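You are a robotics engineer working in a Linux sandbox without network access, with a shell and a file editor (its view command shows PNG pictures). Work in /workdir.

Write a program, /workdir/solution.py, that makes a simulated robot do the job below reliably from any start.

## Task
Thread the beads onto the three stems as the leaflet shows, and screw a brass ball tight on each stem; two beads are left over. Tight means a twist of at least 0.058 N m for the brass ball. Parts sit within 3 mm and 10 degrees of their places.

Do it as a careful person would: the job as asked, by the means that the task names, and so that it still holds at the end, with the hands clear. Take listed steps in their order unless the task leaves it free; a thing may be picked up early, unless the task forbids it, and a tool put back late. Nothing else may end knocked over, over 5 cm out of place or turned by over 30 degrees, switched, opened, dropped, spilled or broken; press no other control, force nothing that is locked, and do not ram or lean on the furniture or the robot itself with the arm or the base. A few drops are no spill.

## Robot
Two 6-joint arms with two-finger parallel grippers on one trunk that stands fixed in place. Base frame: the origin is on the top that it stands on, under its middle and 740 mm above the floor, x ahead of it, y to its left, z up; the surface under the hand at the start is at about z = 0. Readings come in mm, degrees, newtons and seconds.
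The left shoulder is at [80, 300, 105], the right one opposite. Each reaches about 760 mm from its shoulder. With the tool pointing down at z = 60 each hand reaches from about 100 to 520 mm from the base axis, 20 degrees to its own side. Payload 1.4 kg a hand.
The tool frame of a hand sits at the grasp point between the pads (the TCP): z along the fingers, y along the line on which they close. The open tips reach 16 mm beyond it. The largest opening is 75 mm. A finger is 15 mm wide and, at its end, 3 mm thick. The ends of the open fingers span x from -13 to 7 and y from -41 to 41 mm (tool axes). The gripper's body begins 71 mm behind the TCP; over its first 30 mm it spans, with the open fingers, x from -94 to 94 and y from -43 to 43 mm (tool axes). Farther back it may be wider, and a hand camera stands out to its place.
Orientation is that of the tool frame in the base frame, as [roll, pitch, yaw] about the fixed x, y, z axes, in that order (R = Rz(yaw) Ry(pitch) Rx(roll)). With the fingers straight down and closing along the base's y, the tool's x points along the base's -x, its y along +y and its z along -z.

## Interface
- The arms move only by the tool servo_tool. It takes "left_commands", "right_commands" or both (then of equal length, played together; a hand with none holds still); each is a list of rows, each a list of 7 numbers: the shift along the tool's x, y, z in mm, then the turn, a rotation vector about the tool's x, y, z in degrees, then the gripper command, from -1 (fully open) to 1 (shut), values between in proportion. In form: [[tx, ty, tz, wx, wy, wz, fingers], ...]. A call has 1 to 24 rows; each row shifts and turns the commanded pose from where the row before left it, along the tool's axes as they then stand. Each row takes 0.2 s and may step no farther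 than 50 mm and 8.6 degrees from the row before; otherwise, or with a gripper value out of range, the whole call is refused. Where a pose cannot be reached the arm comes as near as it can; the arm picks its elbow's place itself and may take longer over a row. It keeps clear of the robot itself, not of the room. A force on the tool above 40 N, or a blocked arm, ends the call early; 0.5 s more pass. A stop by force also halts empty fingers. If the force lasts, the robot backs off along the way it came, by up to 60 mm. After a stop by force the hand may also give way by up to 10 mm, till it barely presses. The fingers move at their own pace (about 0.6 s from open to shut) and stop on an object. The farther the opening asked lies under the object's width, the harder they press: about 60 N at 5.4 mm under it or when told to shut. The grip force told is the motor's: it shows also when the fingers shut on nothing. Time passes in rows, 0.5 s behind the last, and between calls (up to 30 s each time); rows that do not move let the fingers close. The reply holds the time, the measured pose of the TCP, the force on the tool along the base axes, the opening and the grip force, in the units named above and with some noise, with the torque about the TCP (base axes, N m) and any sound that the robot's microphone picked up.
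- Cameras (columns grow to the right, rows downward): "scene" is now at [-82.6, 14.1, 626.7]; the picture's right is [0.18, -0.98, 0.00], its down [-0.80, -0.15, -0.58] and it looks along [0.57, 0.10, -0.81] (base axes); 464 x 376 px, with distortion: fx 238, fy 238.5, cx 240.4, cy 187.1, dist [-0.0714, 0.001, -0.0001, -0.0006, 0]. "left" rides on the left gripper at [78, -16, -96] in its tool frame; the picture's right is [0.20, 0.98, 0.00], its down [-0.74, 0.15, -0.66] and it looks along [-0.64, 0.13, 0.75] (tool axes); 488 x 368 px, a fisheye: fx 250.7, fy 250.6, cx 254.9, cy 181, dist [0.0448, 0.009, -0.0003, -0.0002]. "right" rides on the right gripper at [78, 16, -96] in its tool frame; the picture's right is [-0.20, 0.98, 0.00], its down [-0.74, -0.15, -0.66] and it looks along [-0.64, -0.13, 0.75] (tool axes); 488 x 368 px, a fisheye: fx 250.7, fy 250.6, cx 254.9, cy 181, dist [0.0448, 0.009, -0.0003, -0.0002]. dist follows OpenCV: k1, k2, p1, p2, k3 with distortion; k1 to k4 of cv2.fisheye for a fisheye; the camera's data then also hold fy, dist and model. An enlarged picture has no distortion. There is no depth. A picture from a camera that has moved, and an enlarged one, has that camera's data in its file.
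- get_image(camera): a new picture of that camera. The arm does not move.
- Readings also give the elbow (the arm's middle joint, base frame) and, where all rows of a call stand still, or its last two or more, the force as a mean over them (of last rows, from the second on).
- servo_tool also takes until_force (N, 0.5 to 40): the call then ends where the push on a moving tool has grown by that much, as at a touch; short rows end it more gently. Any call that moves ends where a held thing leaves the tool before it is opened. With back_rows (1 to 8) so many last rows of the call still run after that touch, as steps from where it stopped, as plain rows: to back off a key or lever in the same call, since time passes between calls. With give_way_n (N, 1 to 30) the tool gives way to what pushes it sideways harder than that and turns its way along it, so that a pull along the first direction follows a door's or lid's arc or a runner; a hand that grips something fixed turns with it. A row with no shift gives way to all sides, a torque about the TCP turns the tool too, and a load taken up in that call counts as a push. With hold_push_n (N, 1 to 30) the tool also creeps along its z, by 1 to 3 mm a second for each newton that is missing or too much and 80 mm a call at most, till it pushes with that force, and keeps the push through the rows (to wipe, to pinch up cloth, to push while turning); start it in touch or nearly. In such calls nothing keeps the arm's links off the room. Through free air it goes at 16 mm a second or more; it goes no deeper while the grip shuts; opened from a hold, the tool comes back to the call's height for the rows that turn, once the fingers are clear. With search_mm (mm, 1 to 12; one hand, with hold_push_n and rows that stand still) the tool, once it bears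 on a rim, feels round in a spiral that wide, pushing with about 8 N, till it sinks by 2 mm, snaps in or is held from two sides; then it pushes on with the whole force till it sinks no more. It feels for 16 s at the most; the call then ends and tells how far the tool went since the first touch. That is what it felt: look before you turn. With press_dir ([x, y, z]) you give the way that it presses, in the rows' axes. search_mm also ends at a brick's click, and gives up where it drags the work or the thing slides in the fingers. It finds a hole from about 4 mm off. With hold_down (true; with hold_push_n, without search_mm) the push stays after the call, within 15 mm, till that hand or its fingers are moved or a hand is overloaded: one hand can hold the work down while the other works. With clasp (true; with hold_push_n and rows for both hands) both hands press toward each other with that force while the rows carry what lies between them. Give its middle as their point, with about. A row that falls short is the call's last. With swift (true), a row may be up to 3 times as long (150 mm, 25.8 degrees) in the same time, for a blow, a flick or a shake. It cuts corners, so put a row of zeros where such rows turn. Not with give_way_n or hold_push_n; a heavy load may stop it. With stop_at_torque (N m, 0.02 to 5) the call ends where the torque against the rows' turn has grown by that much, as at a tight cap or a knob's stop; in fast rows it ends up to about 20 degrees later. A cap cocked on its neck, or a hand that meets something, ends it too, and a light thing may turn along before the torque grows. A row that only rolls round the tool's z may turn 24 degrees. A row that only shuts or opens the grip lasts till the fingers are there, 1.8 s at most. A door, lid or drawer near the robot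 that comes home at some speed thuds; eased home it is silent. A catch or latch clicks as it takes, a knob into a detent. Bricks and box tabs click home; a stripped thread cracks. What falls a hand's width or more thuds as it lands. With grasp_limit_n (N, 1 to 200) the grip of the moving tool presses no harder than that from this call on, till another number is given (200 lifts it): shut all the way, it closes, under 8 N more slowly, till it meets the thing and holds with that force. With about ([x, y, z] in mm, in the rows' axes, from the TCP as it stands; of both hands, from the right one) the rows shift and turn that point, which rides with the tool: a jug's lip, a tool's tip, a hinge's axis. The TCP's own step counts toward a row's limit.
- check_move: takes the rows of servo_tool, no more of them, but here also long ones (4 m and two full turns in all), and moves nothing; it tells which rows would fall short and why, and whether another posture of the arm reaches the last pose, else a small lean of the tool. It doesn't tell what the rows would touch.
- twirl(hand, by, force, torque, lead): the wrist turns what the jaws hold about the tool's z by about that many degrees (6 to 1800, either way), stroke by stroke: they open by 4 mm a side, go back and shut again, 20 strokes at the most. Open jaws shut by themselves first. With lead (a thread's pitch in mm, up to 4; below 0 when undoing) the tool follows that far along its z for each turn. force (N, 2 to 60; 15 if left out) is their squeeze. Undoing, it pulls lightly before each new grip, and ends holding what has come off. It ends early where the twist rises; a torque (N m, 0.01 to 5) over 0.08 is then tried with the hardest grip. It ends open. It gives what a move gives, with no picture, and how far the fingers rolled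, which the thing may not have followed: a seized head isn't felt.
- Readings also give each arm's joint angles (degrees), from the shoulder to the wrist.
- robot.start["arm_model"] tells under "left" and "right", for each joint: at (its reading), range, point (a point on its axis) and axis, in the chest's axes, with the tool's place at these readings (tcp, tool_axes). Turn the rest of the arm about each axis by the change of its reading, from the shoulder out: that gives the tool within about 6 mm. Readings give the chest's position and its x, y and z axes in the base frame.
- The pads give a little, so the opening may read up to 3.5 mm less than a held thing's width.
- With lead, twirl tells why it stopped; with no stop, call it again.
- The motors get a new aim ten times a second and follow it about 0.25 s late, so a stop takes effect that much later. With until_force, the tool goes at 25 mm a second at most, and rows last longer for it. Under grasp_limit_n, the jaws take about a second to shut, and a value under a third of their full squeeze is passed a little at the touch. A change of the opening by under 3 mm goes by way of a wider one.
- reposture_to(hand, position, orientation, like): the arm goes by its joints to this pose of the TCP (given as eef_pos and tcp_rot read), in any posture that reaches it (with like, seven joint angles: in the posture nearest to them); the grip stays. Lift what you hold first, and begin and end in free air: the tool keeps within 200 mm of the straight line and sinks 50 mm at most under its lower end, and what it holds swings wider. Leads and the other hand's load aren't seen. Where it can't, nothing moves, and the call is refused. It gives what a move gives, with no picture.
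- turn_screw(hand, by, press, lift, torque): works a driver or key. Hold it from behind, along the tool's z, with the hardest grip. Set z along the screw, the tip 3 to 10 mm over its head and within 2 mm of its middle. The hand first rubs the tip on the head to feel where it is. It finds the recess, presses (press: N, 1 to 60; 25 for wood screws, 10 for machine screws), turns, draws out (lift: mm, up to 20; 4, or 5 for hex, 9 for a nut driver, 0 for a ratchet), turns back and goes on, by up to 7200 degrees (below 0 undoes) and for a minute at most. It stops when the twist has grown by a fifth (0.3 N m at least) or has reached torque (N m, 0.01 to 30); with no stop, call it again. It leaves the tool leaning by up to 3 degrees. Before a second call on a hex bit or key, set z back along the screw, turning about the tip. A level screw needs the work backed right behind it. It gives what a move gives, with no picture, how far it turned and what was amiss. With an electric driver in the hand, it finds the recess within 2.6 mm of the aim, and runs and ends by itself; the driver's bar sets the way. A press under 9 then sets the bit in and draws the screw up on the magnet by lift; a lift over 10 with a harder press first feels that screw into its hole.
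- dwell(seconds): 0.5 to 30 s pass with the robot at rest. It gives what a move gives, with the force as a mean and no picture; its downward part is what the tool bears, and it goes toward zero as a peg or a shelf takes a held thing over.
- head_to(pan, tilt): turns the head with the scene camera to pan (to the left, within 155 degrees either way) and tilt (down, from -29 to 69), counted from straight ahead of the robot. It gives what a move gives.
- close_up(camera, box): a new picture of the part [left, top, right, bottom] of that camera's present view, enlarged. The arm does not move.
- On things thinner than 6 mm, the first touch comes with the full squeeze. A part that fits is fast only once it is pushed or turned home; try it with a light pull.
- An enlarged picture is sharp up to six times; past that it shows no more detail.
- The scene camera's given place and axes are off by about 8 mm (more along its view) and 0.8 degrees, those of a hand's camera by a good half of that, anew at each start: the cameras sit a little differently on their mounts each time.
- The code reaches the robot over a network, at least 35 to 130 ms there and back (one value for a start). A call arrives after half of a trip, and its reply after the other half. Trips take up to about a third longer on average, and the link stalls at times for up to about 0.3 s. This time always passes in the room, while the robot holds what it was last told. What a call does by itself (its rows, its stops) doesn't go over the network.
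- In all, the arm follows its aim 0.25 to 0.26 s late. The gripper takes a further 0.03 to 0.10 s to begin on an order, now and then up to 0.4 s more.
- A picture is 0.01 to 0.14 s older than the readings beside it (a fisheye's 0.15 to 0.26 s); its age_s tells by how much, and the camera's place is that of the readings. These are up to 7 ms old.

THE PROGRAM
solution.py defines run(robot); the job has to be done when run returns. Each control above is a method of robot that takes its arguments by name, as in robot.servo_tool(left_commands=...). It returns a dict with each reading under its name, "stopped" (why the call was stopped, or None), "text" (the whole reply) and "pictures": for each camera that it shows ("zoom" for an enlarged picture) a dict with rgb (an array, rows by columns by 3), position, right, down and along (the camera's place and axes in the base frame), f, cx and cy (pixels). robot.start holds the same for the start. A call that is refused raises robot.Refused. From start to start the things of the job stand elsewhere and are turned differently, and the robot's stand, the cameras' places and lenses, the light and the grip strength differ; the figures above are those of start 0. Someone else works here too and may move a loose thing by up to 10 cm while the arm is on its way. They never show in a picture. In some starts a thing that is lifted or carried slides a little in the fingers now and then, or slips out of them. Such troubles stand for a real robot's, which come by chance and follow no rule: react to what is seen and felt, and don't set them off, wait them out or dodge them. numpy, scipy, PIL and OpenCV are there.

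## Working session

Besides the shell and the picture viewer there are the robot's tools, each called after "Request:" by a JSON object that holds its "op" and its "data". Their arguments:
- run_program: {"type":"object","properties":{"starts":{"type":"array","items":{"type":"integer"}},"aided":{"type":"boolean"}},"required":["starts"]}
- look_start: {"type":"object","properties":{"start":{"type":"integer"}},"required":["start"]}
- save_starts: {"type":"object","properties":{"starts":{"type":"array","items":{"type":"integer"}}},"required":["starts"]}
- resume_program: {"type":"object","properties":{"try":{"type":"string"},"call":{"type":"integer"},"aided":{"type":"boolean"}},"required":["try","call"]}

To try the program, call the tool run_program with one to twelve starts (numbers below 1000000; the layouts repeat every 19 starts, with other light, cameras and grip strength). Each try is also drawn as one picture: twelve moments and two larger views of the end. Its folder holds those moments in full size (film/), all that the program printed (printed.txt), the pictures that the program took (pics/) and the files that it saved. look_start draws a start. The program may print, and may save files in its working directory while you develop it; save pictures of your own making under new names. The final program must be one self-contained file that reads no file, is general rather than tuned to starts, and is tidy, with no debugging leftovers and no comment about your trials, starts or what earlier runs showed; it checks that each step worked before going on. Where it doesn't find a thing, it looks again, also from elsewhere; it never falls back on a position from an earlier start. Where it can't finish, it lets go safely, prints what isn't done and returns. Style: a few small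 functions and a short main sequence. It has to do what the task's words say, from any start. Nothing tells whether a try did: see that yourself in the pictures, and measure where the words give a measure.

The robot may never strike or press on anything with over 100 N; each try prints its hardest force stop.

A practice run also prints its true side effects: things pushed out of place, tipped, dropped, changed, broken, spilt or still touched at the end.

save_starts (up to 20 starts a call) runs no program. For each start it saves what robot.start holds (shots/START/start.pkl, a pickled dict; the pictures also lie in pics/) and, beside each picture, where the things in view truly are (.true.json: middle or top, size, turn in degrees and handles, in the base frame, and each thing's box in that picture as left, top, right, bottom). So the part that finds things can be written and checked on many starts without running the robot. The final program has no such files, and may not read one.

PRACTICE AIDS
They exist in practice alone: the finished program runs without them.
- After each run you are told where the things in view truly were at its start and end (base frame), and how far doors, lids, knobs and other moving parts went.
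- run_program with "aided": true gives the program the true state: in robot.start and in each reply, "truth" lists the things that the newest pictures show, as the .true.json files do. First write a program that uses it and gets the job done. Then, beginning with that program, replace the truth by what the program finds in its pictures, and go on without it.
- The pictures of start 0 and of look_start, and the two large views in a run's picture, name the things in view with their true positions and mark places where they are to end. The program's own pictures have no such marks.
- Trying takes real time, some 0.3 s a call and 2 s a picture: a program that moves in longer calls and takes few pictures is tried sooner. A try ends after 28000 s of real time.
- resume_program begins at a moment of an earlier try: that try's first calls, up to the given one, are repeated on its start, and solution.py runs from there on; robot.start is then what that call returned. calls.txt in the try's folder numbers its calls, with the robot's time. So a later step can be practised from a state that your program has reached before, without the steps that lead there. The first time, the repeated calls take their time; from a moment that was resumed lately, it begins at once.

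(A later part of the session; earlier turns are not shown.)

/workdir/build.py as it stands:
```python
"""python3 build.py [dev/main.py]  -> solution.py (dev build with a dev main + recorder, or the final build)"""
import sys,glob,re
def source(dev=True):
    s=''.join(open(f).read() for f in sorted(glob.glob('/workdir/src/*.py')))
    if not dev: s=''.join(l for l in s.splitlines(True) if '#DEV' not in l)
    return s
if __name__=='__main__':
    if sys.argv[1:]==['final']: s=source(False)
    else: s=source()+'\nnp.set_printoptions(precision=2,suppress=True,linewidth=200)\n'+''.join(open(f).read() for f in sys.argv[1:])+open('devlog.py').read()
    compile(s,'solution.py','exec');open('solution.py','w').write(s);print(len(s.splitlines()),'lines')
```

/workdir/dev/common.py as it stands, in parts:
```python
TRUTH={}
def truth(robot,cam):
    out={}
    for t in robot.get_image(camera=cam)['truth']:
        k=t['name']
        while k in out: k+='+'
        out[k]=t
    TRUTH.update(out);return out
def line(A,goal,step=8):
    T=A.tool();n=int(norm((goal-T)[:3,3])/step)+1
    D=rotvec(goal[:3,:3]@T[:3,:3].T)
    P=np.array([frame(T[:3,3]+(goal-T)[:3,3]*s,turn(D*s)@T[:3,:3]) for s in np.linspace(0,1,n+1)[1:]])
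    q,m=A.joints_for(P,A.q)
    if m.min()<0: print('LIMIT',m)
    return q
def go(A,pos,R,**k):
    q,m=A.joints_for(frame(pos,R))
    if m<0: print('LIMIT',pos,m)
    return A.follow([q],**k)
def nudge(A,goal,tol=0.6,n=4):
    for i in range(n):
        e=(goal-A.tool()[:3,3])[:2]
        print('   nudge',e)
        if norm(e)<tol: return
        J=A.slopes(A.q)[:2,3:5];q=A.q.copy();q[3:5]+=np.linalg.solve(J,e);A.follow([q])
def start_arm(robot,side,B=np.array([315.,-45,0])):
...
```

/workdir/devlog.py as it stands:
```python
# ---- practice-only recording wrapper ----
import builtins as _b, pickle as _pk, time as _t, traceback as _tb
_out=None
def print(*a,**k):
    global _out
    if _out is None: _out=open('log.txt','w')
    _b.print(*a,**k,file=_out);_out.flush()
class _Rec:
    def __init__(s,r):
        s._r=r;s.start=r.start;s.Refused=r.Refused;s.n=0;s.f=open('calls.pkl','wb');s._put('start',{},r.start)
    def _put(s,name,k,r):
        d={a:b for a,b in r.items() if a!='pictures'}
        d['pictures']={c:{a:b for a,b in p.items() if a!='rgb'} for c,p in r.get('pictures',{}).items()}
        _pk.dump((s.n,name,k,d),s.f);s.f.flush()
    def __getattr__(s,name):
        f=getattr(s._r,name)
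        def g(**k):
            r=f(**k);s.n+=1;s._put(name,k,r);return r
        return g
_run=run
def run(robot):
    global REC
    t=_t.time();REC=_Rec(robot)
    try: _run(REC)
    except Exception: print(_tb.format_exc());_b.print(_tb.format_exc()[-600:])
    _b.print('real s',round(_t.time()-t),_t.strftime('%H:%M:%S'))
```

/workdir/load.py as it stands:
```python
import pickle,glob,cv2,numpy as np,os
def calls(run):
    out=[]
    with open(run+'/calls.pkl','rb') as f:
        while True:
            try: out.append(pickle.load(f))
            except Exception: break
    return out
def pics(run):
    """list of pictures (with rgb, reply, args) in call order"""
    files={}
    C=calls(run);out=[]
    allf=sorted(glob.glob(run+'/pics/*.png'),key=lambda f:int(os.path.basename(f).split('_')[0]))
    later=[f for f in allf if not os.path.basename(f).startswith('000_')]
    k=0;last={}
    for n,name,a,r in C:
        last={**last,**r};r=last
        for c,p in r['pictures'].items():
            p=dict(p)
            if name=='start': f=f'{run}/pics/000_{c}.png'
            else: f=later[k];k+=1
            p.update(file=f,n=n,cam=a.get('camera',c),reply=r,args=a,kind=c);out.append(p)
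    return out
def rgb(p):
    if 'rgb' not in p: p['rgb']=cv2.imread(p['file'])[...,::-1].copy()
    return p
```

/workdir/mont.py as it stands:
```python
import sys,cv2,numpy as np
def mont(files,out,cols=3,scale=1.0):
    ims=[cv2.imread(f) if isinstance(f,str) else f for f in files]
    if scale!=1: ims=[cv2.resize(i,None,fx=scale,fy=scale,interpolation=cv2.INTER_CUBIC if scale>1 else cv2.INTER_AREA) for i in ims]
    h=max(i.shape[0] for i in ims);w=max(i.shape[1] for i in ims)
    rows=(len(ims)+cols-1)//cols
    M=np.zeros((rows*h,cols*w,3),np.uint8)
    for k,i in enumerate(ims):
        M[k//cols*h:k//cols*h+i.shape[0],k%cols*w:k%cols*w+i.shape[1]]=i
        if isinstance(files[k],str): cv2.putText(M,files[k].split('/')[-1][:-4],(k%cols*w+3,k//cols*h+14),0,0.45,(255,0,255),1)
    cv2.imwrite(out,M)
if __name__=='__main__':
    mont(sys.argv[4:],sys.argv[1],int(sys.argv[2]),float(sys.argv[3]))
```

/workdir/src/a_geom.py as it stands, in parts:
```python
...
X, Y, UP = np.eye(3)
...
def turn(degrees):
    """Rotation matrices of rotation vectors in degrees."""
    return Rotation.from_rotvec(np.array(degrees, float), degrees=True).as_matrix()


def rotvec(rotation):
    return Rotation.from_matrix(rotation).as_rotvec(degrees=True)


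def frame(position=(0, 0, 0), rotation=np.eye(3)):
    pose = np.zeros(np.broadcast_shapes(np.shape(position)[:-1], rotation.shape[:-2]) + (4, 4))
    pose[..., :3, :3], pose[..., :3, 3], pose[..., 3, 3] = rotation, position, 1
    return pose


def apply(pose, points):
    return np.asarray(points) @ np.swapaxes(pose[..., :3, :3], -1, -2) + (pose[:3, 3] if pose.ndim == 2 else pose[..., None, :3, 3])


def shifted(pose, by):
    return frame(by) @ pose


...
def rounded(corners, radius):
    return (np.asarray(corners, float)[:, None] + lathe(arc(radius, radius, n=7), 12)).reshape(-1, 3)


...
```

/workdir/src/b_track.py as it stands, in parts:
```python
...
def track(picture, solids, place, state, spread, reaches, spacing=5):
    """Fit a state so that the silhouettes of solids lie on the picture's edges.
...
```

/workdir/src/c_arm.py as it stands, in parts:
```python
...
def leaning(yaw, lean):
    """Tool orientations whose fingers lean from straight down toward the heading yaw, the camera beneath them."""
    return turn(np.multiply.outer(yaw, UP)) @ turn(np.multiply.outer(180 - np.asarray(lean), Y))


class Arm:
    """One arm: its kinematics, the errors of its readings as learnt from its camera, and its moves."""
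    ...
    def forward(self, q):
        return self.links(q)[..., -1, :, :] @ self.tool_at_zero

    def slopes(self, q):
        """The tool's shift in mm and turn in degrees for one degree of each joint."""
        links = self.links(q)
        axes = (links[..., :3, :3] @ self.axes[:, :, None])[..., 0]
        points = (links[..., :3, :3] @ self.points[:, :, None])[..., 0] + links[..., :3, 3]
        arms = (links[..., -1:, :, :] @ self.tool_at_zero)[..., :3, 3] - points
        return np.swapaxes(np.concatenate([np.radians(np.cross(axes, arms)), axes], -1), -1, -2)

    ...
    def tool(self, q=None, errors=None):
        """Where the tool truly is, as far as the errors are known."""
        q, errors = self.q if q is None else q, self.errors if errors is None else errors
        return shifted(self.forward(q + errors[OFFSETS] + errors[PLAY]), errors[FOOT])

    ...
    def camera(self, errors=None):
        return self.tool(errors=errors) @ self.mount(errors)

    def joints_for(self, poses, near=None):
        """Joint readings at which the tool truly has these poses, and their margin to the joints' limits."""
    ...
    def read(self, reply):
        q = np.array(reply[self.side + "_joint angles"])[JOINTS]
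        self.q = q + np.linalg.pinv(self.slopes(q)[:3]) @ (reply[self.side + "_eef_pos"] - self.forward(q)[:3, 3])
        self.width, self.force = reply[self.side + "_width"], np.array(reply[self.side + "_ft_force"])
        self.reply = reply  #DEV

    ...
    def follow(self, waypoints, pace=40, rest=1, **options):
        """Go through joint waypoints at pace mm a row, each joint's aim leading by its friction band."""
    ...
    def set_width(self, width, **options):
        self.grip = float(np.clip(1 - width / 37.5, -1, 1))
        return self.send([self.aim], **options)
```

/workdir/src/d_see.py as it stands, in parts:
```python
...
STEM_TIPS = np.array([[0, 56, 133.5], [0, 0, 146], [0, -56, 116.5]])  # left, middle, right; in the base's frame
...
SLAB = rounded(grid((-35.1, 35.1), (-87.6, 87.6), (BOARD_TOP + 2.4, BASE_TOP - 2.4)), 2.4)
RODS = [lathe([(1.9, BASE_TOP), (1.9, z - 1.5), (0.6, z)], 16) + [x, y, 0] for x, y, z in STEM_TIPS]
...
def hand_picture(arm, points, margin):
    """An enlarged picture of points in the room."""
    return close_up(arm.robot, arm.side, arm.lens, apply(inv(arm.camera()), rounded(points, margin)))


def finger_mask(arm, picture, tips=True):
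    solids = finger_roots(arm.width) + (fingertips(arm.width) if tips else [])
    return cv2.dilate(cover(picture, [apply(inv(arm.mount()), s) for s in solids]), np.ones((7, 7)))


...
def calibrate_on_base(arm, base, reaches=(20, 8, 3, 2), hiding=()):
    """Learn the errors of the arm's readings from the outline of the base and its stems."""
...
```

View /workdir/v/a.png

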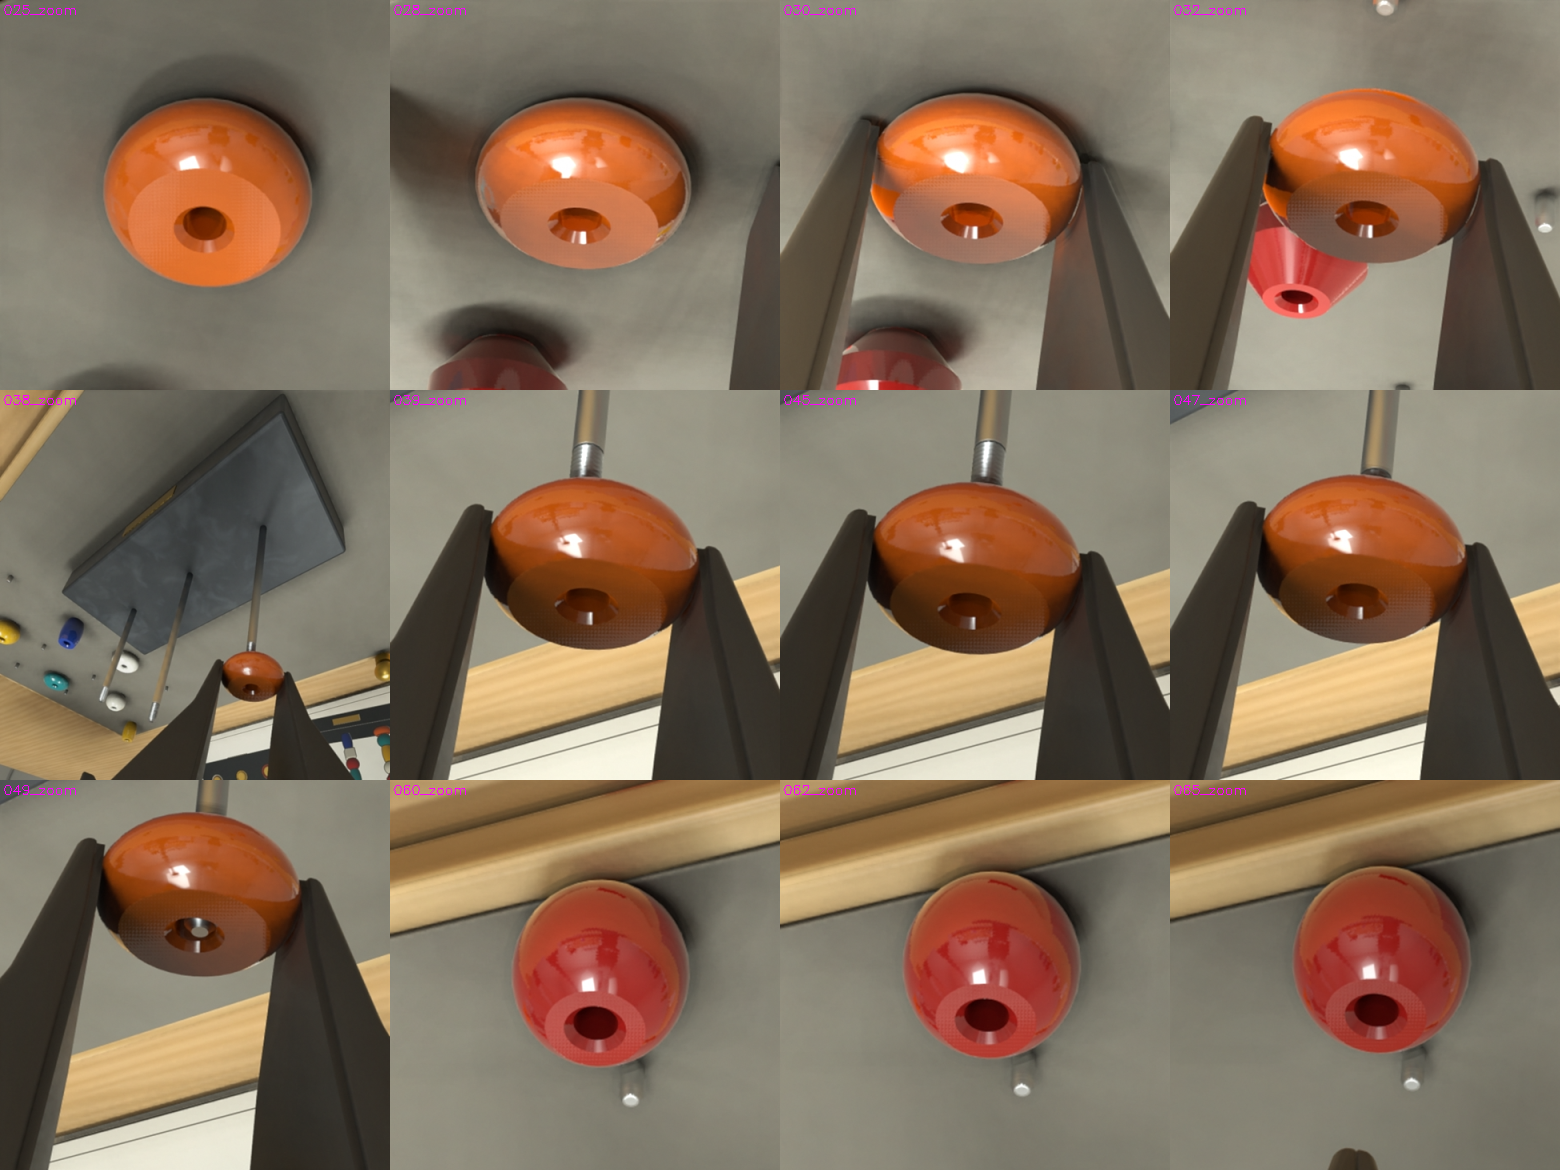

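```bash
cd /workdir; python3 - <<'E'
from load import *
for n,name,a,r in calls('runs/012_start0'):
    if 53<=n<=57 and name=='servo_tool':
        print(n,r['time'],r['left_eef_pos'],r['left_tcp_rot'],r['left_joint angles'],len(a['left_commands']),r['stopped'],[l for l in r['text'].splitlines() if not l.startswith(('left_','right_','chest','head','time'))])
E
```

```text
53 52.1 [222.5, 207.8, 74.5] [-178.9, 19.7, 150.5] [28.5, -28.0, 0.0, 136.8, 51.4, 88.5, -1.0] 7 None ["left hand out of reach, approached as far as the arm can: row 1 (row 1: the arm would meet the robot's body; short by 6.0 mm and 1.0 degrees)", "left joints allow a turn about the tool's z of: [0.0, -130.0]"]
55 55.1 [222.6, 207.6, 73.3] [-178.9, 19.5, 150.4] [28.5, -27.7, 0.0, 137.0, 51.2, 88.5, -1.0] 1 None ["left joints allow a turn about the tool's z of: [0.0, -130.0]"]
57 57.0 [218.6, 209.9, 147.6] [-178.8, 19.6, 150.3] [28.5, -28.0, 0.0, 120.2, 68.2, 88.4, -1.2] 6 None ["left joints allow a turn about the tool's z of: [130.0, -130.0]"]
```

```bash
cd /workdir; cat >> dev/common.py <<'E'
def extra(r): return [l for l in r['text'].splitlines() if not l.startswith(('left_','right_','chest','head','time')) and 'joints allow' not in l]
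def pick(robot,A,name,yaw,lean,point,limit,width,c=None):
    c=np.array(TRUTH[name]['centre']) if c is None else c;R=leaning(yaw,lean);G=frame(c-R@point,R)
    go(A,[*(G[:2,3]-R[:2,2]*30),200],leaning(yaw,max(lean,25)))
    A.set_width(width)
    go(A,G[:3,3]-R[:,2]*20+30*UP,R,rest=2)
    hand_picture(A,[c],22)
    A.follow(line(A,G),pace=10);print('at grasp',A.tool()[:3,3]-G[:3,3],A.force,extra(A.reply))
    print(A.set_width(0,grasp_limit_n=limit),A.width,A.reply[A.side+'_grip_force'],A.force,A.reply['time'])
    print(A.follow(line(A,shifted(A.tool(),30*UP)),pace=10),A.width,A.force)
    hand_picture(A,[apply(A.tool(),point)],22)
    go(A,[*(G[:2,3]-R[:2,2]*30),200],leaning(yaw,max(lean,25)))
def nearest(robot,A,kind,at):
    T=[t for k,t in truth(robot,A.side).items() if kind in k]
    return min(T,key=lambda t:norm(np.array(t['centre'])-at)) if T else None
E
cat > dev/e3.py <<'E'
def run(robot):
    TRUTH.update({t['name']:t for t in robot.start['truth']})
    A,B=start_arm(robot,'right')
    p=np.array([0,0,6.])
    pick(robot,A,'brass ball',60,0,p,20,40,np.array([188,-47,17.]))
    R=leaning(38,0);tip=B+STEM_TIPS[2]
    go(A,tip+55*UP-R@p,leaning(38,8))
    go(A,tip+(17+10)*UP-R@p,R,pace=15,rest=2)
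    calibrate_on_base(A,frame(B),hiding=[apply(A.tool(),rounded([p],14))])
    t=nearest(robot,A,'ball',tip);c=apply(inv(A.tool()),t['centre']);print('in hand',c,t)
    nudge(A,tip-A.tool()[:3,:3]@c)
    def rep(tag):
        hand_picture(A,[tip+5*UP],22)
        print(tag,A.reply['time'],A.tool()[:3,3]-tip,'F',A.force,'T',A.reply['right_ft_torque'],A.width,A.reply['right_grip_force'],extra(A.reply),A.reply['stopped'],nearest(robot,A,'ball',tip))
    rep('hover')
    for k in range(3):
        q=A.q.copy();q[1]+=-5/A.slopes(q)[2,1];A.follow([q],pace=3);rep('down')
    for k in range(5):
        r=robot.twirl(hand='right',by=360,force=15,torque=0.07,lead=0.7);A.read(r);A.aim=A.q;rep('twirl')
    A.set_width(50);A.follow(line(A,shifted(A.tool(),40*UP)));rep('off')
    go(A,tip+90*UP,leaning(38,25))
    # push the slab
    A.set_width(0);R=leaning(60,25);P=B+[-10,-105,42]
    go(A,P+170*UP,R);A.follow(line(A,frame(P,R),25),pace=25)
    for k in range(5):
        print(A.follow(line(A,frame(P+(k+1)*5*Y,R)),pace=5),A.tool()[:3,3]-B,A.force,truth(robot,'right').get('three-stem base'))
    A.follow(line(A,frame(P+20*UP,R),25));go(A,P+170*UP,R)
    calibrate_on_base(A,frame(B),(70,25,8,3,2))
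    go(A,[300,-300,200],leaning(0,25));A.set_width(45)
    rng=np.random.default_rng(0);D=[]
    while len(D)<400:
        az=rng.uniform(-40,110);r=rng.uniform(60,330)
        G=frame([60+r*np.cos(np.radians(az)),-300+r*np.sin(np.radians(az)),rng.choice([15,25,70])],leaning(az+rng.uniform(-120,120),rng.uniform(-40,42)))
        q,m=A.joints_for(G)
        if m<3 or G[0,3]<90: continue
        P=A.forward(np.linspace(A.aim,q,4));S=inv(P[:-1])@P[1:]
        r=robot.check_move(right_commands=np.c_[S[:,:3,3],rotvec(S[:,:3,:3]),np.full(3,A.grip)].tolist())
        D.append((q,r['text']))
        if len(D)<6: print(r)
    import pickle;pickle.dump(D,open('checks.pkl','wb'))
E
python3 build.py dev/common.py dev/e3.py
```

```text
524 lines
```

Request:
{"op": "run_program", "data": {"starts": [0], "aided": true}}

```text
start 0: the program ran to its end; ended at 123 s after 484 calls; force stops 1, the hardest at 40 N; side effects: none; picture: runs/013_start0/film.png
truly, at the start (base frame, mm): orange disc bead middle [255.0, 145.0, 18.0], turned -90.0 degrees; teal round bead middle [179.0, -167.0, 9.0], turned 103.0 degrees; yellow barrel bead middle [449.0, -285.0, 25.0], turned 148.0 degrees; white round bead middle [398.0, -245.0, 21.0], turned -123.0 degrees; red double-cone bead middle [294.0, 108.0, 22.0], turned -169.0 degrees; blue barrel bead middle [308.0, -180.0, 25.0], turned -90.0 degrees; white cube bead middle [312.0, 286.0, 8.0], turned 131.0 degrees; red round bead middle [231.0, 204.0, 21.0], turned -177.0 degrees; teal barrel bead middle [225.0, -233.0, 25.0], turned 24.0 degrees; yellow double-cone bead middle [394.0, 156.0, 22.0], turned 9.0 degrees; teal disc bead middle [343.0, -275.0, 18.0], turned -115.0 degrees; blue cube bead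 middle [335.0, 176.0, 20.0], turned -101.0 degrees; yellow round bead middle [278.0, -237.0, 21.0], turned 23.0 degrees; white disc bead middle [361.0, -180.0, 18.0], turned -90.0 degrees; orange round bead middle [363.0, 241.0, 21.0], turned -86.0 degrees; brass ball middle [188.0, -47.0, 13.0], turned 0.0 degrees
truly, at the end (base frame, mm): orange disc bead middle [255.0, 145.0, 18.0], turned -90.0 degrees; yellow barrel bead middle [449.0, -285.0, 25.0], turned 147.0 degrees; white round bead middle [398.0, -245.0, 21.0], turned -123.0 degrees; red double-cone bead middle [294.0, 108.0, 22.0], turned -169.0 degrees; blue barrel bead middle [308.0, -180.0, 25.0], turned -90.0 degrees; white cube bead middle [312.0, 286.0, 8.0], turned 131.0 degrees; red round bead middle [231.0, 204.0, 21.0], turned -177.0 degrees; teal barrel bead middle [225.0, -233.0, 25.0], turned 23.0 degrees; yellow double-cone bead middle [394.0, 156.0, 22.0], turned 9.0 degrees; teal disc bead middle [343.0, -275.0, 18.0], turned -115.0 degrees; blue cube bead middle [335.0, 176.0, 20.0], turned -101.0 degrees; yellow round bead middle [278.0, -237.0, 21.0], turned 23.0 degrees; white disc bead middle [361.0, -180.0, 18.0], turned -90.0 degrees; orange round bead middle [363.0, 241.0, 21.0], turned -86.0 degrees; brass ball middle [397.0, -94.0, 21.0], turned -61.0 degrees; brass ball middle [479.0, 32.0, 25.0], turned -119.0 degrees
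real s 263 06:24:55
```

```bash
cd /workdir; cat $(ls -d runs/* | tail -1)/log.txt | cut -c1-700
```

```text
   fit 1 mount [0.94 0.95] [-2.    0.38 -1.19 -0.06 -0.05 -0.14]
   fit 2 mount [0.92 0.92] [-2.51  0.33 -1.27 -0.1   0.16 -0.2 ]
   fit 3 base [0.98 0.86 0.9  0.86] [-4.07  3.79  3.12]
   fit 4 base [0.93 0.84 0.88 0.76] [ 0.67 -0.82  0.11]
   fit 5 base [0.99 0.9  0.97 0.93] [ 0.24  0.1  -0.28]
   fit 6 base [0.97 0.87 0.93 0.91] [-1.38  0.08 -1.  ]
[ 0.17 -0.8   0.24 -1.39 -0.15  1.89  0.11  0.05  0.1   0.02  0.12  0.03 -4.79 -0.77 -0.64 -2.22  0.39 -1.09 -0.09  0.1  -0.2 ]
at grasp [-0.76 -0.4   0.46] [0.8 1.6 4.1] []
None 16.7 18.0 [0.1 1.1 3.6] 27.3
None 16.7 [ 0.1  0.3 -4.4]
   fit 7 base [0.89 0.94 0.82 0.87] [ 2.11  0.22 -1.25]
in hand [-1.03  0.1   7.29] {'name': 'brass ball', 'centre': [317.0, -101.0, 141.0], 'size': [18.0, 18.0, 26.0], 'yaw': -23.0, 'tilt': 1, 'foot_top_z': [128.0, 154.0]}
   nudge [-2.  0.]
   nudge [-1.   0.1]
   nudge [-0.8 -0. ]
   nudge [-0.9  0.1]
hover 37.9 [-0.   -0.86 31.55] F [2.  1.8 2.2] T [0.0, -0.16, 0.01] 16.7 17.2 [] None {'name': 'brass ball', 'centre': [317.0, -101.0, 141.0], 'size': [18.0, 18.0, 26.0], 'yaw': -23.0, 'tilt': 0, 'foot_top_z': [128.0, 154.0]}
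down 39.3 [ 1.22 -0.66 27.58] F [-0.9 -0.8  1.1] T [-0.05, 0.02, -0.02] 16.7 17.5 [] None {'name': 'brass ball', 'centre': [317.0, -101.0, 137.0], 'size': [18.0, 18.0, 26.0], 'yaw': -23.0, 'tilt': 0, 'foot_top_z': [124.0, 150.0]}
down 40.6 [ 1.93 -0.76 24.1 ] F [-1.9 -2.9  1. ] T [-0.04, -0.02, -0.01] 16.7 17.8 [] None {'name': 'brass ball', 'centre': [317.0, -101.0, 133.0], 'size': [18.0, 18.0, 26.0], 'yaw': -23.0, 'tilt': 1, 'foot_top_z': [120.0, 146.0]}
down 42.0 [ 1.93 -0.25 22.57] F [-1.7 -0.6  2.1] T [-0.09, 0.01, 0.02] 16.7 17.2 [] None {'name': 'brass ball', 'centre': [317.0, -101.0, 132.0], 'size': [18.0, 18.0, 26.0], 'yaw': -23.0, 'tilt': 1, 'foot_top_z': [119.0, 145.0]}
twirl 58.4 [ 2.21 -0.84 20.43] F [4.4 2.7 2.9] T [-0.06, 0.07, 0.04] 0.0 0.1 ['heard: thud', 'fingers rolled: 4.0', 'strokes: 1', 'stopped: the grip shut on nothing'] the grip shut on nothing {'name': 'brass ball', 'centre': [397.0, -94.0, 21.0], 'size': [18.0, 18.0, 26.0], 'yaw': -61.0, 'tilt': 82, 'foot_top_z': [7.0, 34.0]}
twirl 60.6 [ 2.11 -0.94 20.33] F [3.8 2.6 2.5] T [0.01, 0.04, -0.02] 0.0 0.0 ['fingers rolled: 0.0', 'strokes: 0', 'stopped: the jaws are shut, and hold nothing'] the jaws are shut, and hold nothing {'name': 'brass ball', 'centre': [397.0, -94.0, 21.0], 'size': [18.0, 18.0, 26.0], 'yaw': -61.0, 'tilt': 82, 'foot_top_z': [7.0, 34.0]}
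twirl 62.9 [ 2.01 -0.94 20.22] F [3.7 2.3 2.7] T [-0.02, 0.04, 0.03] 0.0 0.0 ['fingers rolled: 0.0', 'strokes: 0', 'stopped: the jaws are shut, and hold nothing'] the jaws are shut, and hold nothing {'name': 'brass ball', 'centre': [397.0, -94.0, 21.0], 'size': [18.0, 18.0, 26.0], 'yaw': -61.0, 'tilt': 82, 'foot_top_z': [7.0, 34.0]}
twirl 65.1 [ 1.91 -1.04 20.12] F [3.8 2.5 3.1] T [-0.06, 0.07, -0.02] 0.0 0.0 ['fingers rolled: 0.0', 'strokes: 0', 'stopped: the jaws are shut, and hold nothing'] the jaws are shut, and hold nothing {'name': 'brass ball', 'centre': [397.0, -94.0, 21.0], 'size': [18.0, 18.0, 26.0], 'yaw': -61.0, 'tilt': 82, 'foot_top_z': [7.0, 34.0]}
twirl 67.3 [ 1.91 -1.14 20.01] F [3.7 2.8 3.7] T [-0.03, 0.04, 0.03] 0.0 0.0 ['fingers rolled: 0.0', 'strokes: 0', 'stopped: the jaws are shut, and hold nothing'] the jaws are shut, and hold nothing {'name': 'brass ball', 'centre': [397.0, -94.0, 21.0], 'size': [18.0, 18.0, 26.0], 'yaw': -61.0, 'tilt': 82, 'foot_top_z': [7.0, 34.0]}
LIMIT [-0.54 -2.21 -3.92 -5.67 -7.48 -9.35]
off 69.4 [ 1.51 -1.14 20.41] F [-1.  -0.9 -0.6] T [0.02, -0.02, 0.0] 50.1 0.1 ['right hand out of reach, approached as far as the arm can: row 1 (row 1: joint 4 at its end (1 is at the shoulder); short by 3.0 mm and 0.0 degrees)'] None {'name': 'brass ball', 'centre': [397.0, -94.0, 21.0], 'size': [18.0, 18.0, 26.0], 'yaw': -61.0, 'tilt': 82, 'foot_top_z': [7.0, 34.0]}
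None [ -20.   -110.21   39.22] [-8.4 -8.  -0.5] None
None [ -21.5  -109.58   39.67] [ -7.4 -11.    0.2] None
None [ -22.64 -110.09   41.25] [ -8.4 -14.3   2.5] None
None [ -23.55 -109.74   41.51] [ -7.1 -15.8   5. ] None
None [-17.47 -98.37  40.73] [ -4.9 -10.8   1.5] None
   fit 8 base [0.51 0.85 0.85 0.96] [-2.32 -6.05  2.39]
{'stopped': None, 'text': "right hand would fall short: row 3 (row 3: the arm would meet the robot's body; short by 43.0 mm and 26.0 degrees; no clear posture reaches the last pose from here)", 'right hand would fall short': "row 3 (row 3: the arm would meet the robot's body; short by 43.0 mm and 26.0 degrees; no clear posture reaches the last pose from here)", 'truth': [{'name': 'orange disc bead', 'centre': [255.0, 145.0, 18.0], 'size': [25.0, 25.0, 11.0], 'yaw': -90.0, 'tilt': 0, 'foot_top_z': [12.0, 23.0]}, {'name': 'teal round bead', 'centre': [179.0, -167.0, 9.0], 'size': [21.0, 21.0, 18.0], 'yaw': 103.0, 'tilt': 180, 'foot_top_z': [0.0, 18.0]}, {'name': 'yellow barrel bead', 'centre':
{'stopped': None, 'text': 'every row is in reach', 'every row is in reach': '', 'truth': [{'name': 'orange disc bead', 'centre': [255.0, 145.0, 18.0], 'size': [25.0, 25.0, 11.0], 'yaw': -90.0, 'tilt': 0, 'foot_top_z': [12.0, 23.0]}, {'name': 'teal round bead', 'centre': [179.0, -167.0, 9.0], 'size': [21.0, 21.0, 18.0], 'yaw': 103.0, 'tilt': 180, 'foot_top_z': [0.0, 18.0]}, {'name': 'yellow barrel bead', 'centre': [449.0, -285.0, 25.0], 'size': [16.0, 16.0, 25.0], 'yaw': 147.0, 'tilt': 0, 'foot_top_z': [12.0, 37.0]}, {'name': 'white round bead', 'centre': [398.0, -245.0, 21.0], 'size': [21.0, 21.0, 18.0], 'yaw': -123.0, 'tilt': 0, 'foot_top_z': [12.0, 30.0]}, {'name': 'red double-cone bead', 
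{'stopped': None, 'text': "right hand would fall short: row 3 (row 3: the arm would meet the robot's body; short by 21.0 mm and 3.0 degrees; no clear posture reaches the last pose from here; it does with the tool turned by [-10.0, -6.0, -9.0] degrees about the base axes)", 'right hand would fall short': "row 3 (row 3: the arm would meet the robot's body; short by 21.0 mm and 3.0 degrees; no clear posture reaches the last pose from here; it does with the tool turned by [-10.0, -6.0, -9.0] degrees about the base axes)", 'truth': [{'name': 'orange disc bead', 'centre': [255.0, 145.0, 18.0], 'size': [25.0, 25.0, 11.0], 'yaw': -90.0, 'tilt': 0, 'foot_top_z': [12.0, 23.0]}, {'name': 'teal round be
{'stopped': None, 'text': 'every row is in reach', 'every row is in reach': '', 'truth': [{'name': 'orange disc bead', 'centre': [255.0, 145.0, 18.0], 'size': [25.0, 25.0, 11.0], 'yaw': -90.0, 'tilt': 0, 'foot_top_z': [12.0, 23.0]}, {'name': 'teal round bead', 'centre': [179.0, -167.0, 9.0], 'size': [21.0, 21.0, 18.0], 'yaw': 103.0, 'tilt': 180, 'foot_top_z': [0.0, 18.0]}, {'name': 'yellow barrel bead', 'centre': [449.0, -285.0, 25.0], 'size': [16.0, 16.0, 25.0], 'yaw': 147.0, 'tilt': 0, 'foot_top_z': [12.0, 37.0]}, {'name': 'white round bead', 'centre': [398.0, -245.0, 21.0], 'size': [21.0, 21.0, 18.0], 'yaw': -123.0, 'tilt': 0, 'foot_top_z': [12.0, 30.0]}, {'name': 'red double-cone bead', 
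{'stopped': None, 'text': 'every row is in reach', 'every row is in reach': '', 'truth': [{'name': 'orange disc bead', 'centre': [255.0, 145.0, 18.0], 'size': [25.0, 25.0, 11.0], 'yaw': -90.0, 'tilt': 0, 'foot_top_z': [12.0, 23.0]}, {'name': 'teal round bead', 'centre': [179.0, -167.0, 9.0], 'size': [21.0, 21.0, 18.0], 'yaw': 103.0, 'tilt': 180, 'foot_top_z': [0.0, 18.0]}, {'name': 'yellow barrel bead', 'centre': [449.0, -285.0, 25.0], 'size': [16.0, 16.0, 25.0], 'yaw': 147.0, 'tilt': 0, 'foot_top_z': [12.0, 37.0]}, {'name': 'white round bead', 'centre': [398.0, -245.0, 21.0], 'size': [21.0, 21.0, 18.0], 'yaw': -123.0, 'tilt': 0, 'foot_top_z': [12.0, 30.0]}, {'name': 'red double-cone bead', 
```

```bash
cd /workdir; python3 - <<'E'
from load import *
for n,name,a,r in calls('runs/013_start0'):
    if 52<=n<=86 and name=='servo_tool':
        print(n,r['time'],r['right_eef_pos'],r['right_tcp_rot'],r['right_ft_force'],r['stopped'],[l for l in r['text'].splitlines() if not l.startswith(('left','right_','chest','head','time','right joints'))])
E
P=runs/013_start0/pics; python3 mont.py v/a.png 3 1 runs/013_start0/fits/008* $(ls $P/*zoom.png | sed -n '8p;10p;13p') $(ls $P/*right.png | tail -2)
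```

```text
62 68.6 [318.0, -106.6, 137.0] [-179.8, -3.8, -146.6] [3.8, 2.3, 3.2] None []
63 69.4 [317.7, -106.5, 137.4] [-179.8, -4.0, -146.6] [-1.0, -0.9, -0.6] None ['right hand out of reach, approached as far as the arm can: row 1 (row 1: joint 4 at its end (1 is at the shoulder); short by 3.0 mm and 0.0 degrees)']
66 71.3 [314.1, -105.3, 165.1] [-179.4, 23.0, -140.2] [4.4, 1.2, 3.4] None []
67 74.9 [314.4, -104.4, 165.3] [-179.3, 23.2, -139.8] [3.4, 1.7, 3.2] None []
68 76.7 [304.5, -153.4, 170.9] [-180.0, 23.4, -118.8] [-2.0, 0.7, -5.0] None []
69 78.7 [297.1, -156.1, 34.2] [178.6, 22.5, -118.9] [-3.1, -2.3, -2.4] stopped in row 8 (right hand): the force on the tool passed its limit at 40 N (the readings are from after the stop); the commanded pose is now the measured one ['stops so far: 1, the hardest at 40 N', 'stopped in row 8 (right hand): the force on the tool passed its limit at 40 N (the readings are from after the stop); the commanded pose is now the measured one']
70 80.2 [295.3, -158.9, 37.2] [178.8, 19.7, -119.1] [-8.4, -8.0, -0.5] None ['stops so far: 1, the hardest at 40 N']
72 82.3 [293.8, -158.3, 37.7] [178.3, 19.4, -119.8] [-7.4, -11.0, 0.2] None ['stops so far: 1, the hardest at 40 N']
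74 84.3 [292.7, -158.9, 39.4] [178.5, 18.1, -120.3] [-8.4, -14.3, 2.5] None ['stops so far: 1, the hardest at 40 N']
76 86.8 [291.8, -158.6, 39.7] [178.5, 17.7, -120.9] [-7.1, -15.8, 5.0] None ['stops so far: 1, the hardest at 40 N']
78 89.6 [298.0, -147.4, 38.7] [179.6, 18.7, -120.6] [-4.9, -10.8, 1.5] None ['stops so far: 1, the hardest at 40 N']
80 90.7 [305.4, -155.1, 61.5] [-179.9, 22.3, -119.0] [-1.5, -0.3, -4.5] None ['stops so far: 1, the hardest at 40 N']
81 92.3 [311.5, -151.9, 211.7] [180.0, 22.2, -118.7] [-4.2, -1.4, -4.7] None ['stops so far: 1, the hardest at 40 N']
83 95.2 [299.6, -300.0, 201.3] [-178.1, 22.0, -177.4] [4.3, 0.8, 5.1] None ['stops so far: 1, the hardest at 40 N']
84 96.8 [299.7, -299.6, 201.1] [-178.3, 22.0, -177.4] [0.4, 0.7, 0.7] None ['stops so far: 1, the hardest at 40 N']
```

View /workdir/v/a.png

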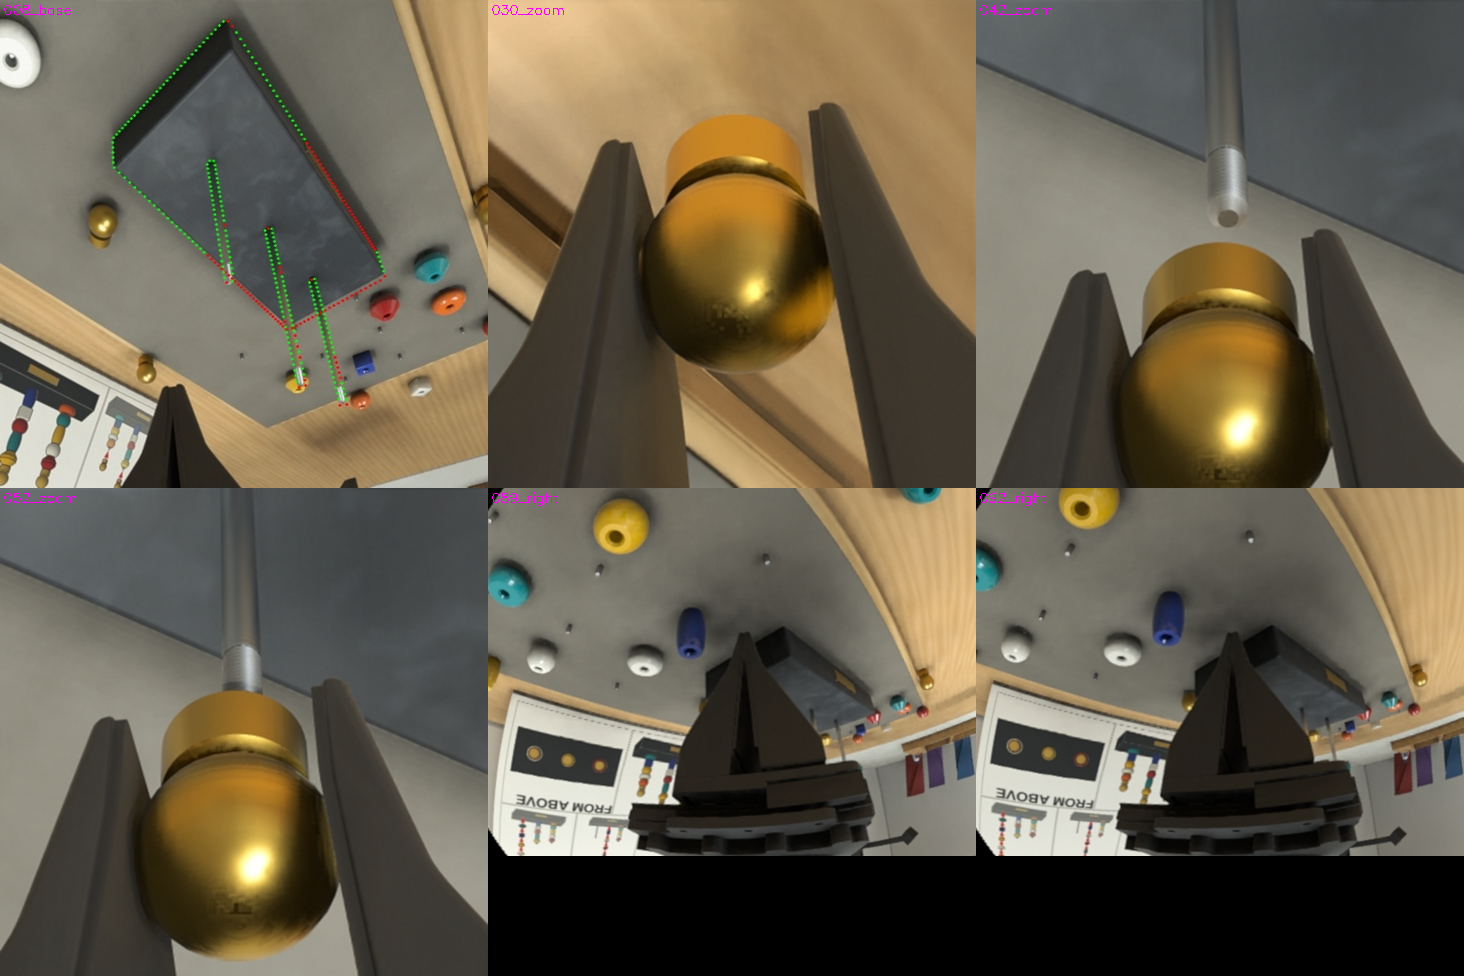

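```bash
cd /workdir; python3 - <<'E'
from load import *
for n,name,a,r in calls('runs/013_start0')[:90]:
    t=r.get('truth')
    if name in('close_up','get_image'): print(n,name,None if t is None else len(t),[ (x['centre'],x['yaw'],x['tilt']) for x in t or [] if 'base' in x['name']],end='; ')
E
ls runs/013_start0 runs/013_start0/film; cat runs/013_start0/printed.txt | head; ls runs/013_start0/pics | tail -5
```

```text
2 get_image 16 [([315.0, -45.0, 79.0], -90.0, 0)]; 5 close_up 16 [([315.0, -45.0, 79.0], -90.0, 0)]; 7 close_up 16 [([315.0, -45.0, 79.0], -90.0, 0)]; 10 get_image 16 []; 12 close_up 16 []; 14 close_up 16 []; 16 close_up 16 []; 18 close_up 16 []; 22 close_up 16 []; 26 close_up 16 []; 30 close_up 16 []; 31 get_image 16 []; 36 close_up 16 []; 37 get_image 16 []; 39 close_up 16 []; 40 get_image 16 []; 42 close_up 16 []; 43 get_image 16 []; 45 close_up 16 []; 46 get_image 16 []; 48 close_up 16 []; 49 get_image 16 []; 51 close_up 16 []; 52 get_image 16 []; 54 close_up 16 []; 55 get_image 16 []; 57 close_up 16 []; 58 get_image 16 []; 60 close_up 16 []; 61 get_image 16 []; 64 close_up 16 []; 65 get_image 16 []; 71 get_image 16 []; 73 get_image 16 []; 75 get_image 16 []; 77 get_image 16 []; 79 get_image 16 []; 82 close_up 16 []; runs/013_start0:
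calls.pkl
calls.txt
checks.pkl
film
film.png
fits
log.txt
pics
printed.txt
solution.py

runs/013_start0/film:
00_0s.png
01_7s.png
02_18s.png
03_25s.png
04_36s.png
05_58s.png
06_71s.png
07_82s.png
08_95s.png
09_100s.png
10_111s.png
11_123s.png
real s 263 06:24:55
089_right.png
092_right.json
092_right.png
095_zoom.json
095_zoom.png
```

View /workdir/runs/013_start0/film.png

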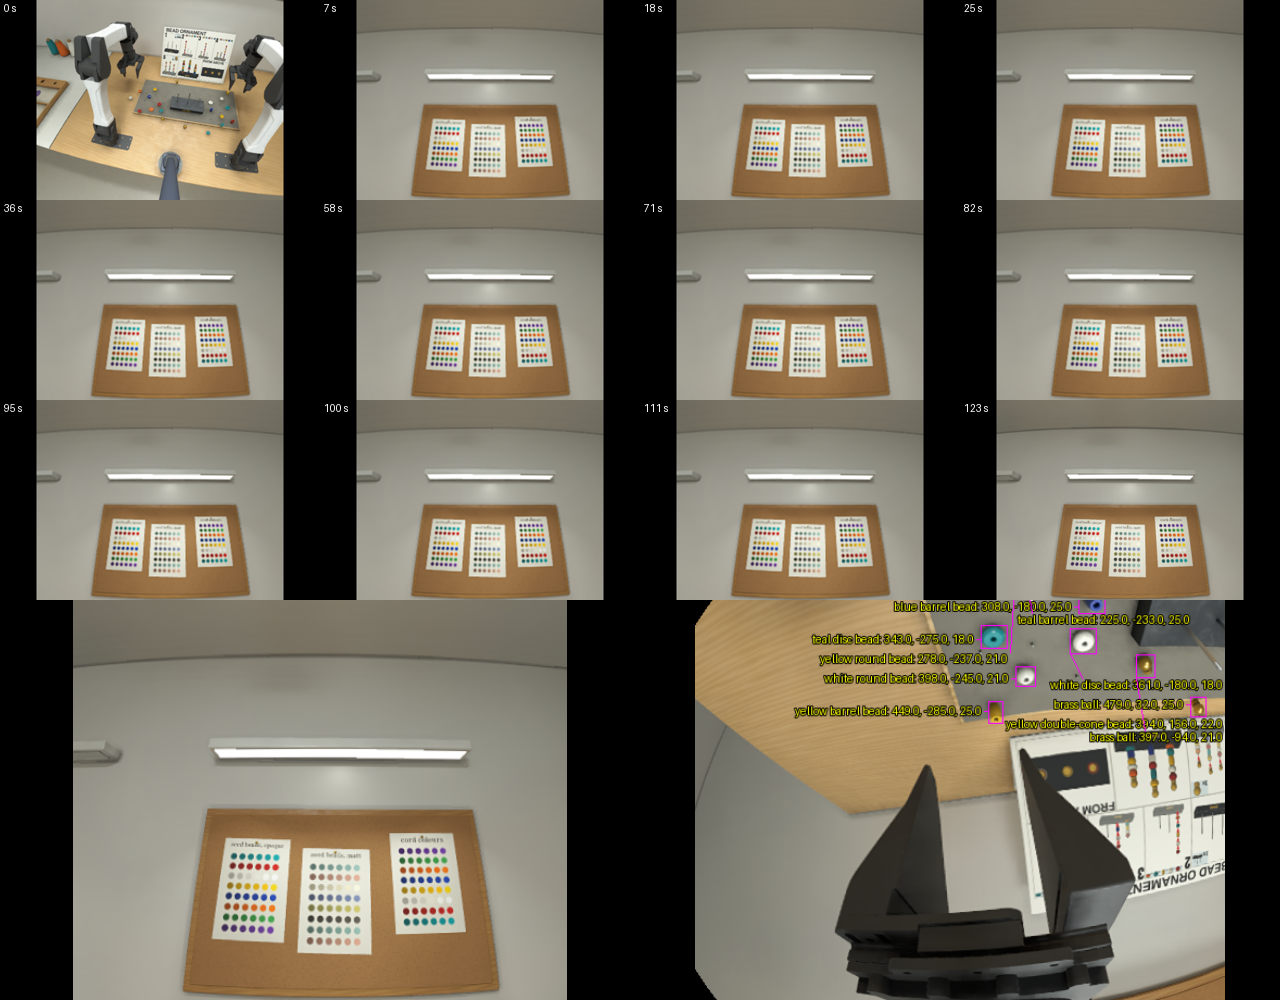

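```bash
cd /workdir; cat > t_x.py <<'E'
from load import *
import build
exec(build.source());np.set_printoptions(precision=2,suppress=True,linewidth=200)
run='runs/013_start0'
class R: start=calls(run)[0][3]
A=Arm(R,'right');A.errors=np.array([0.17,-0.8,0.24,-1.39,-0.15,1.89,0,0,0,0,0,0,-4.79,-0.77,-0.64,-2.22,0.39,-1.09,-0.09,0.1,-0.2])
for n in (36,82):
  p=rgb([p for p in pics(run) if p['n']==n][0]);A.read(p['reply']);C=inv(A.camera());hid=finger_mask(A,p)
  def place(x,m):
    T=[C@frame(np.array([315,-45,0])+x[:3],turn(x[3:]))]*4
    return (T,[hid]*4) if m else T
  print(track(p,[(SLAB,darker)]+[(r,differs) for r in RODS],place,np.zeros(6),np.diag([15,15,2,.5,.5,8])**2,(40,20,8,3,2))[::2])
import pickle
D=pickle.load(open(run+'/checks.pkl','rb'))
import collections,re
print(collections.Counter(re.sub(r'[-\d.]+','',t.split(';')[0]) for q,t in D))
E
python3 t_x.py
```

```text
(array([-3.68, -0.56,  2.96,  0.36, -0.86,  0.48]), array([0.95, 0.  , 0.  , 0.85]))
(array([-3.45,  7.61, -2.69, -0.71,  1.17,  1.38]), array([0.89, 0.81, 0.9 , 0.92]))
Counter({'every row is in reach': 312, "right hand would fall short: row  (row : the arm would meet the robot's body": 76, "right hand would fall short: row ,  (row : the arm would meet the robot's body": 12})
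```

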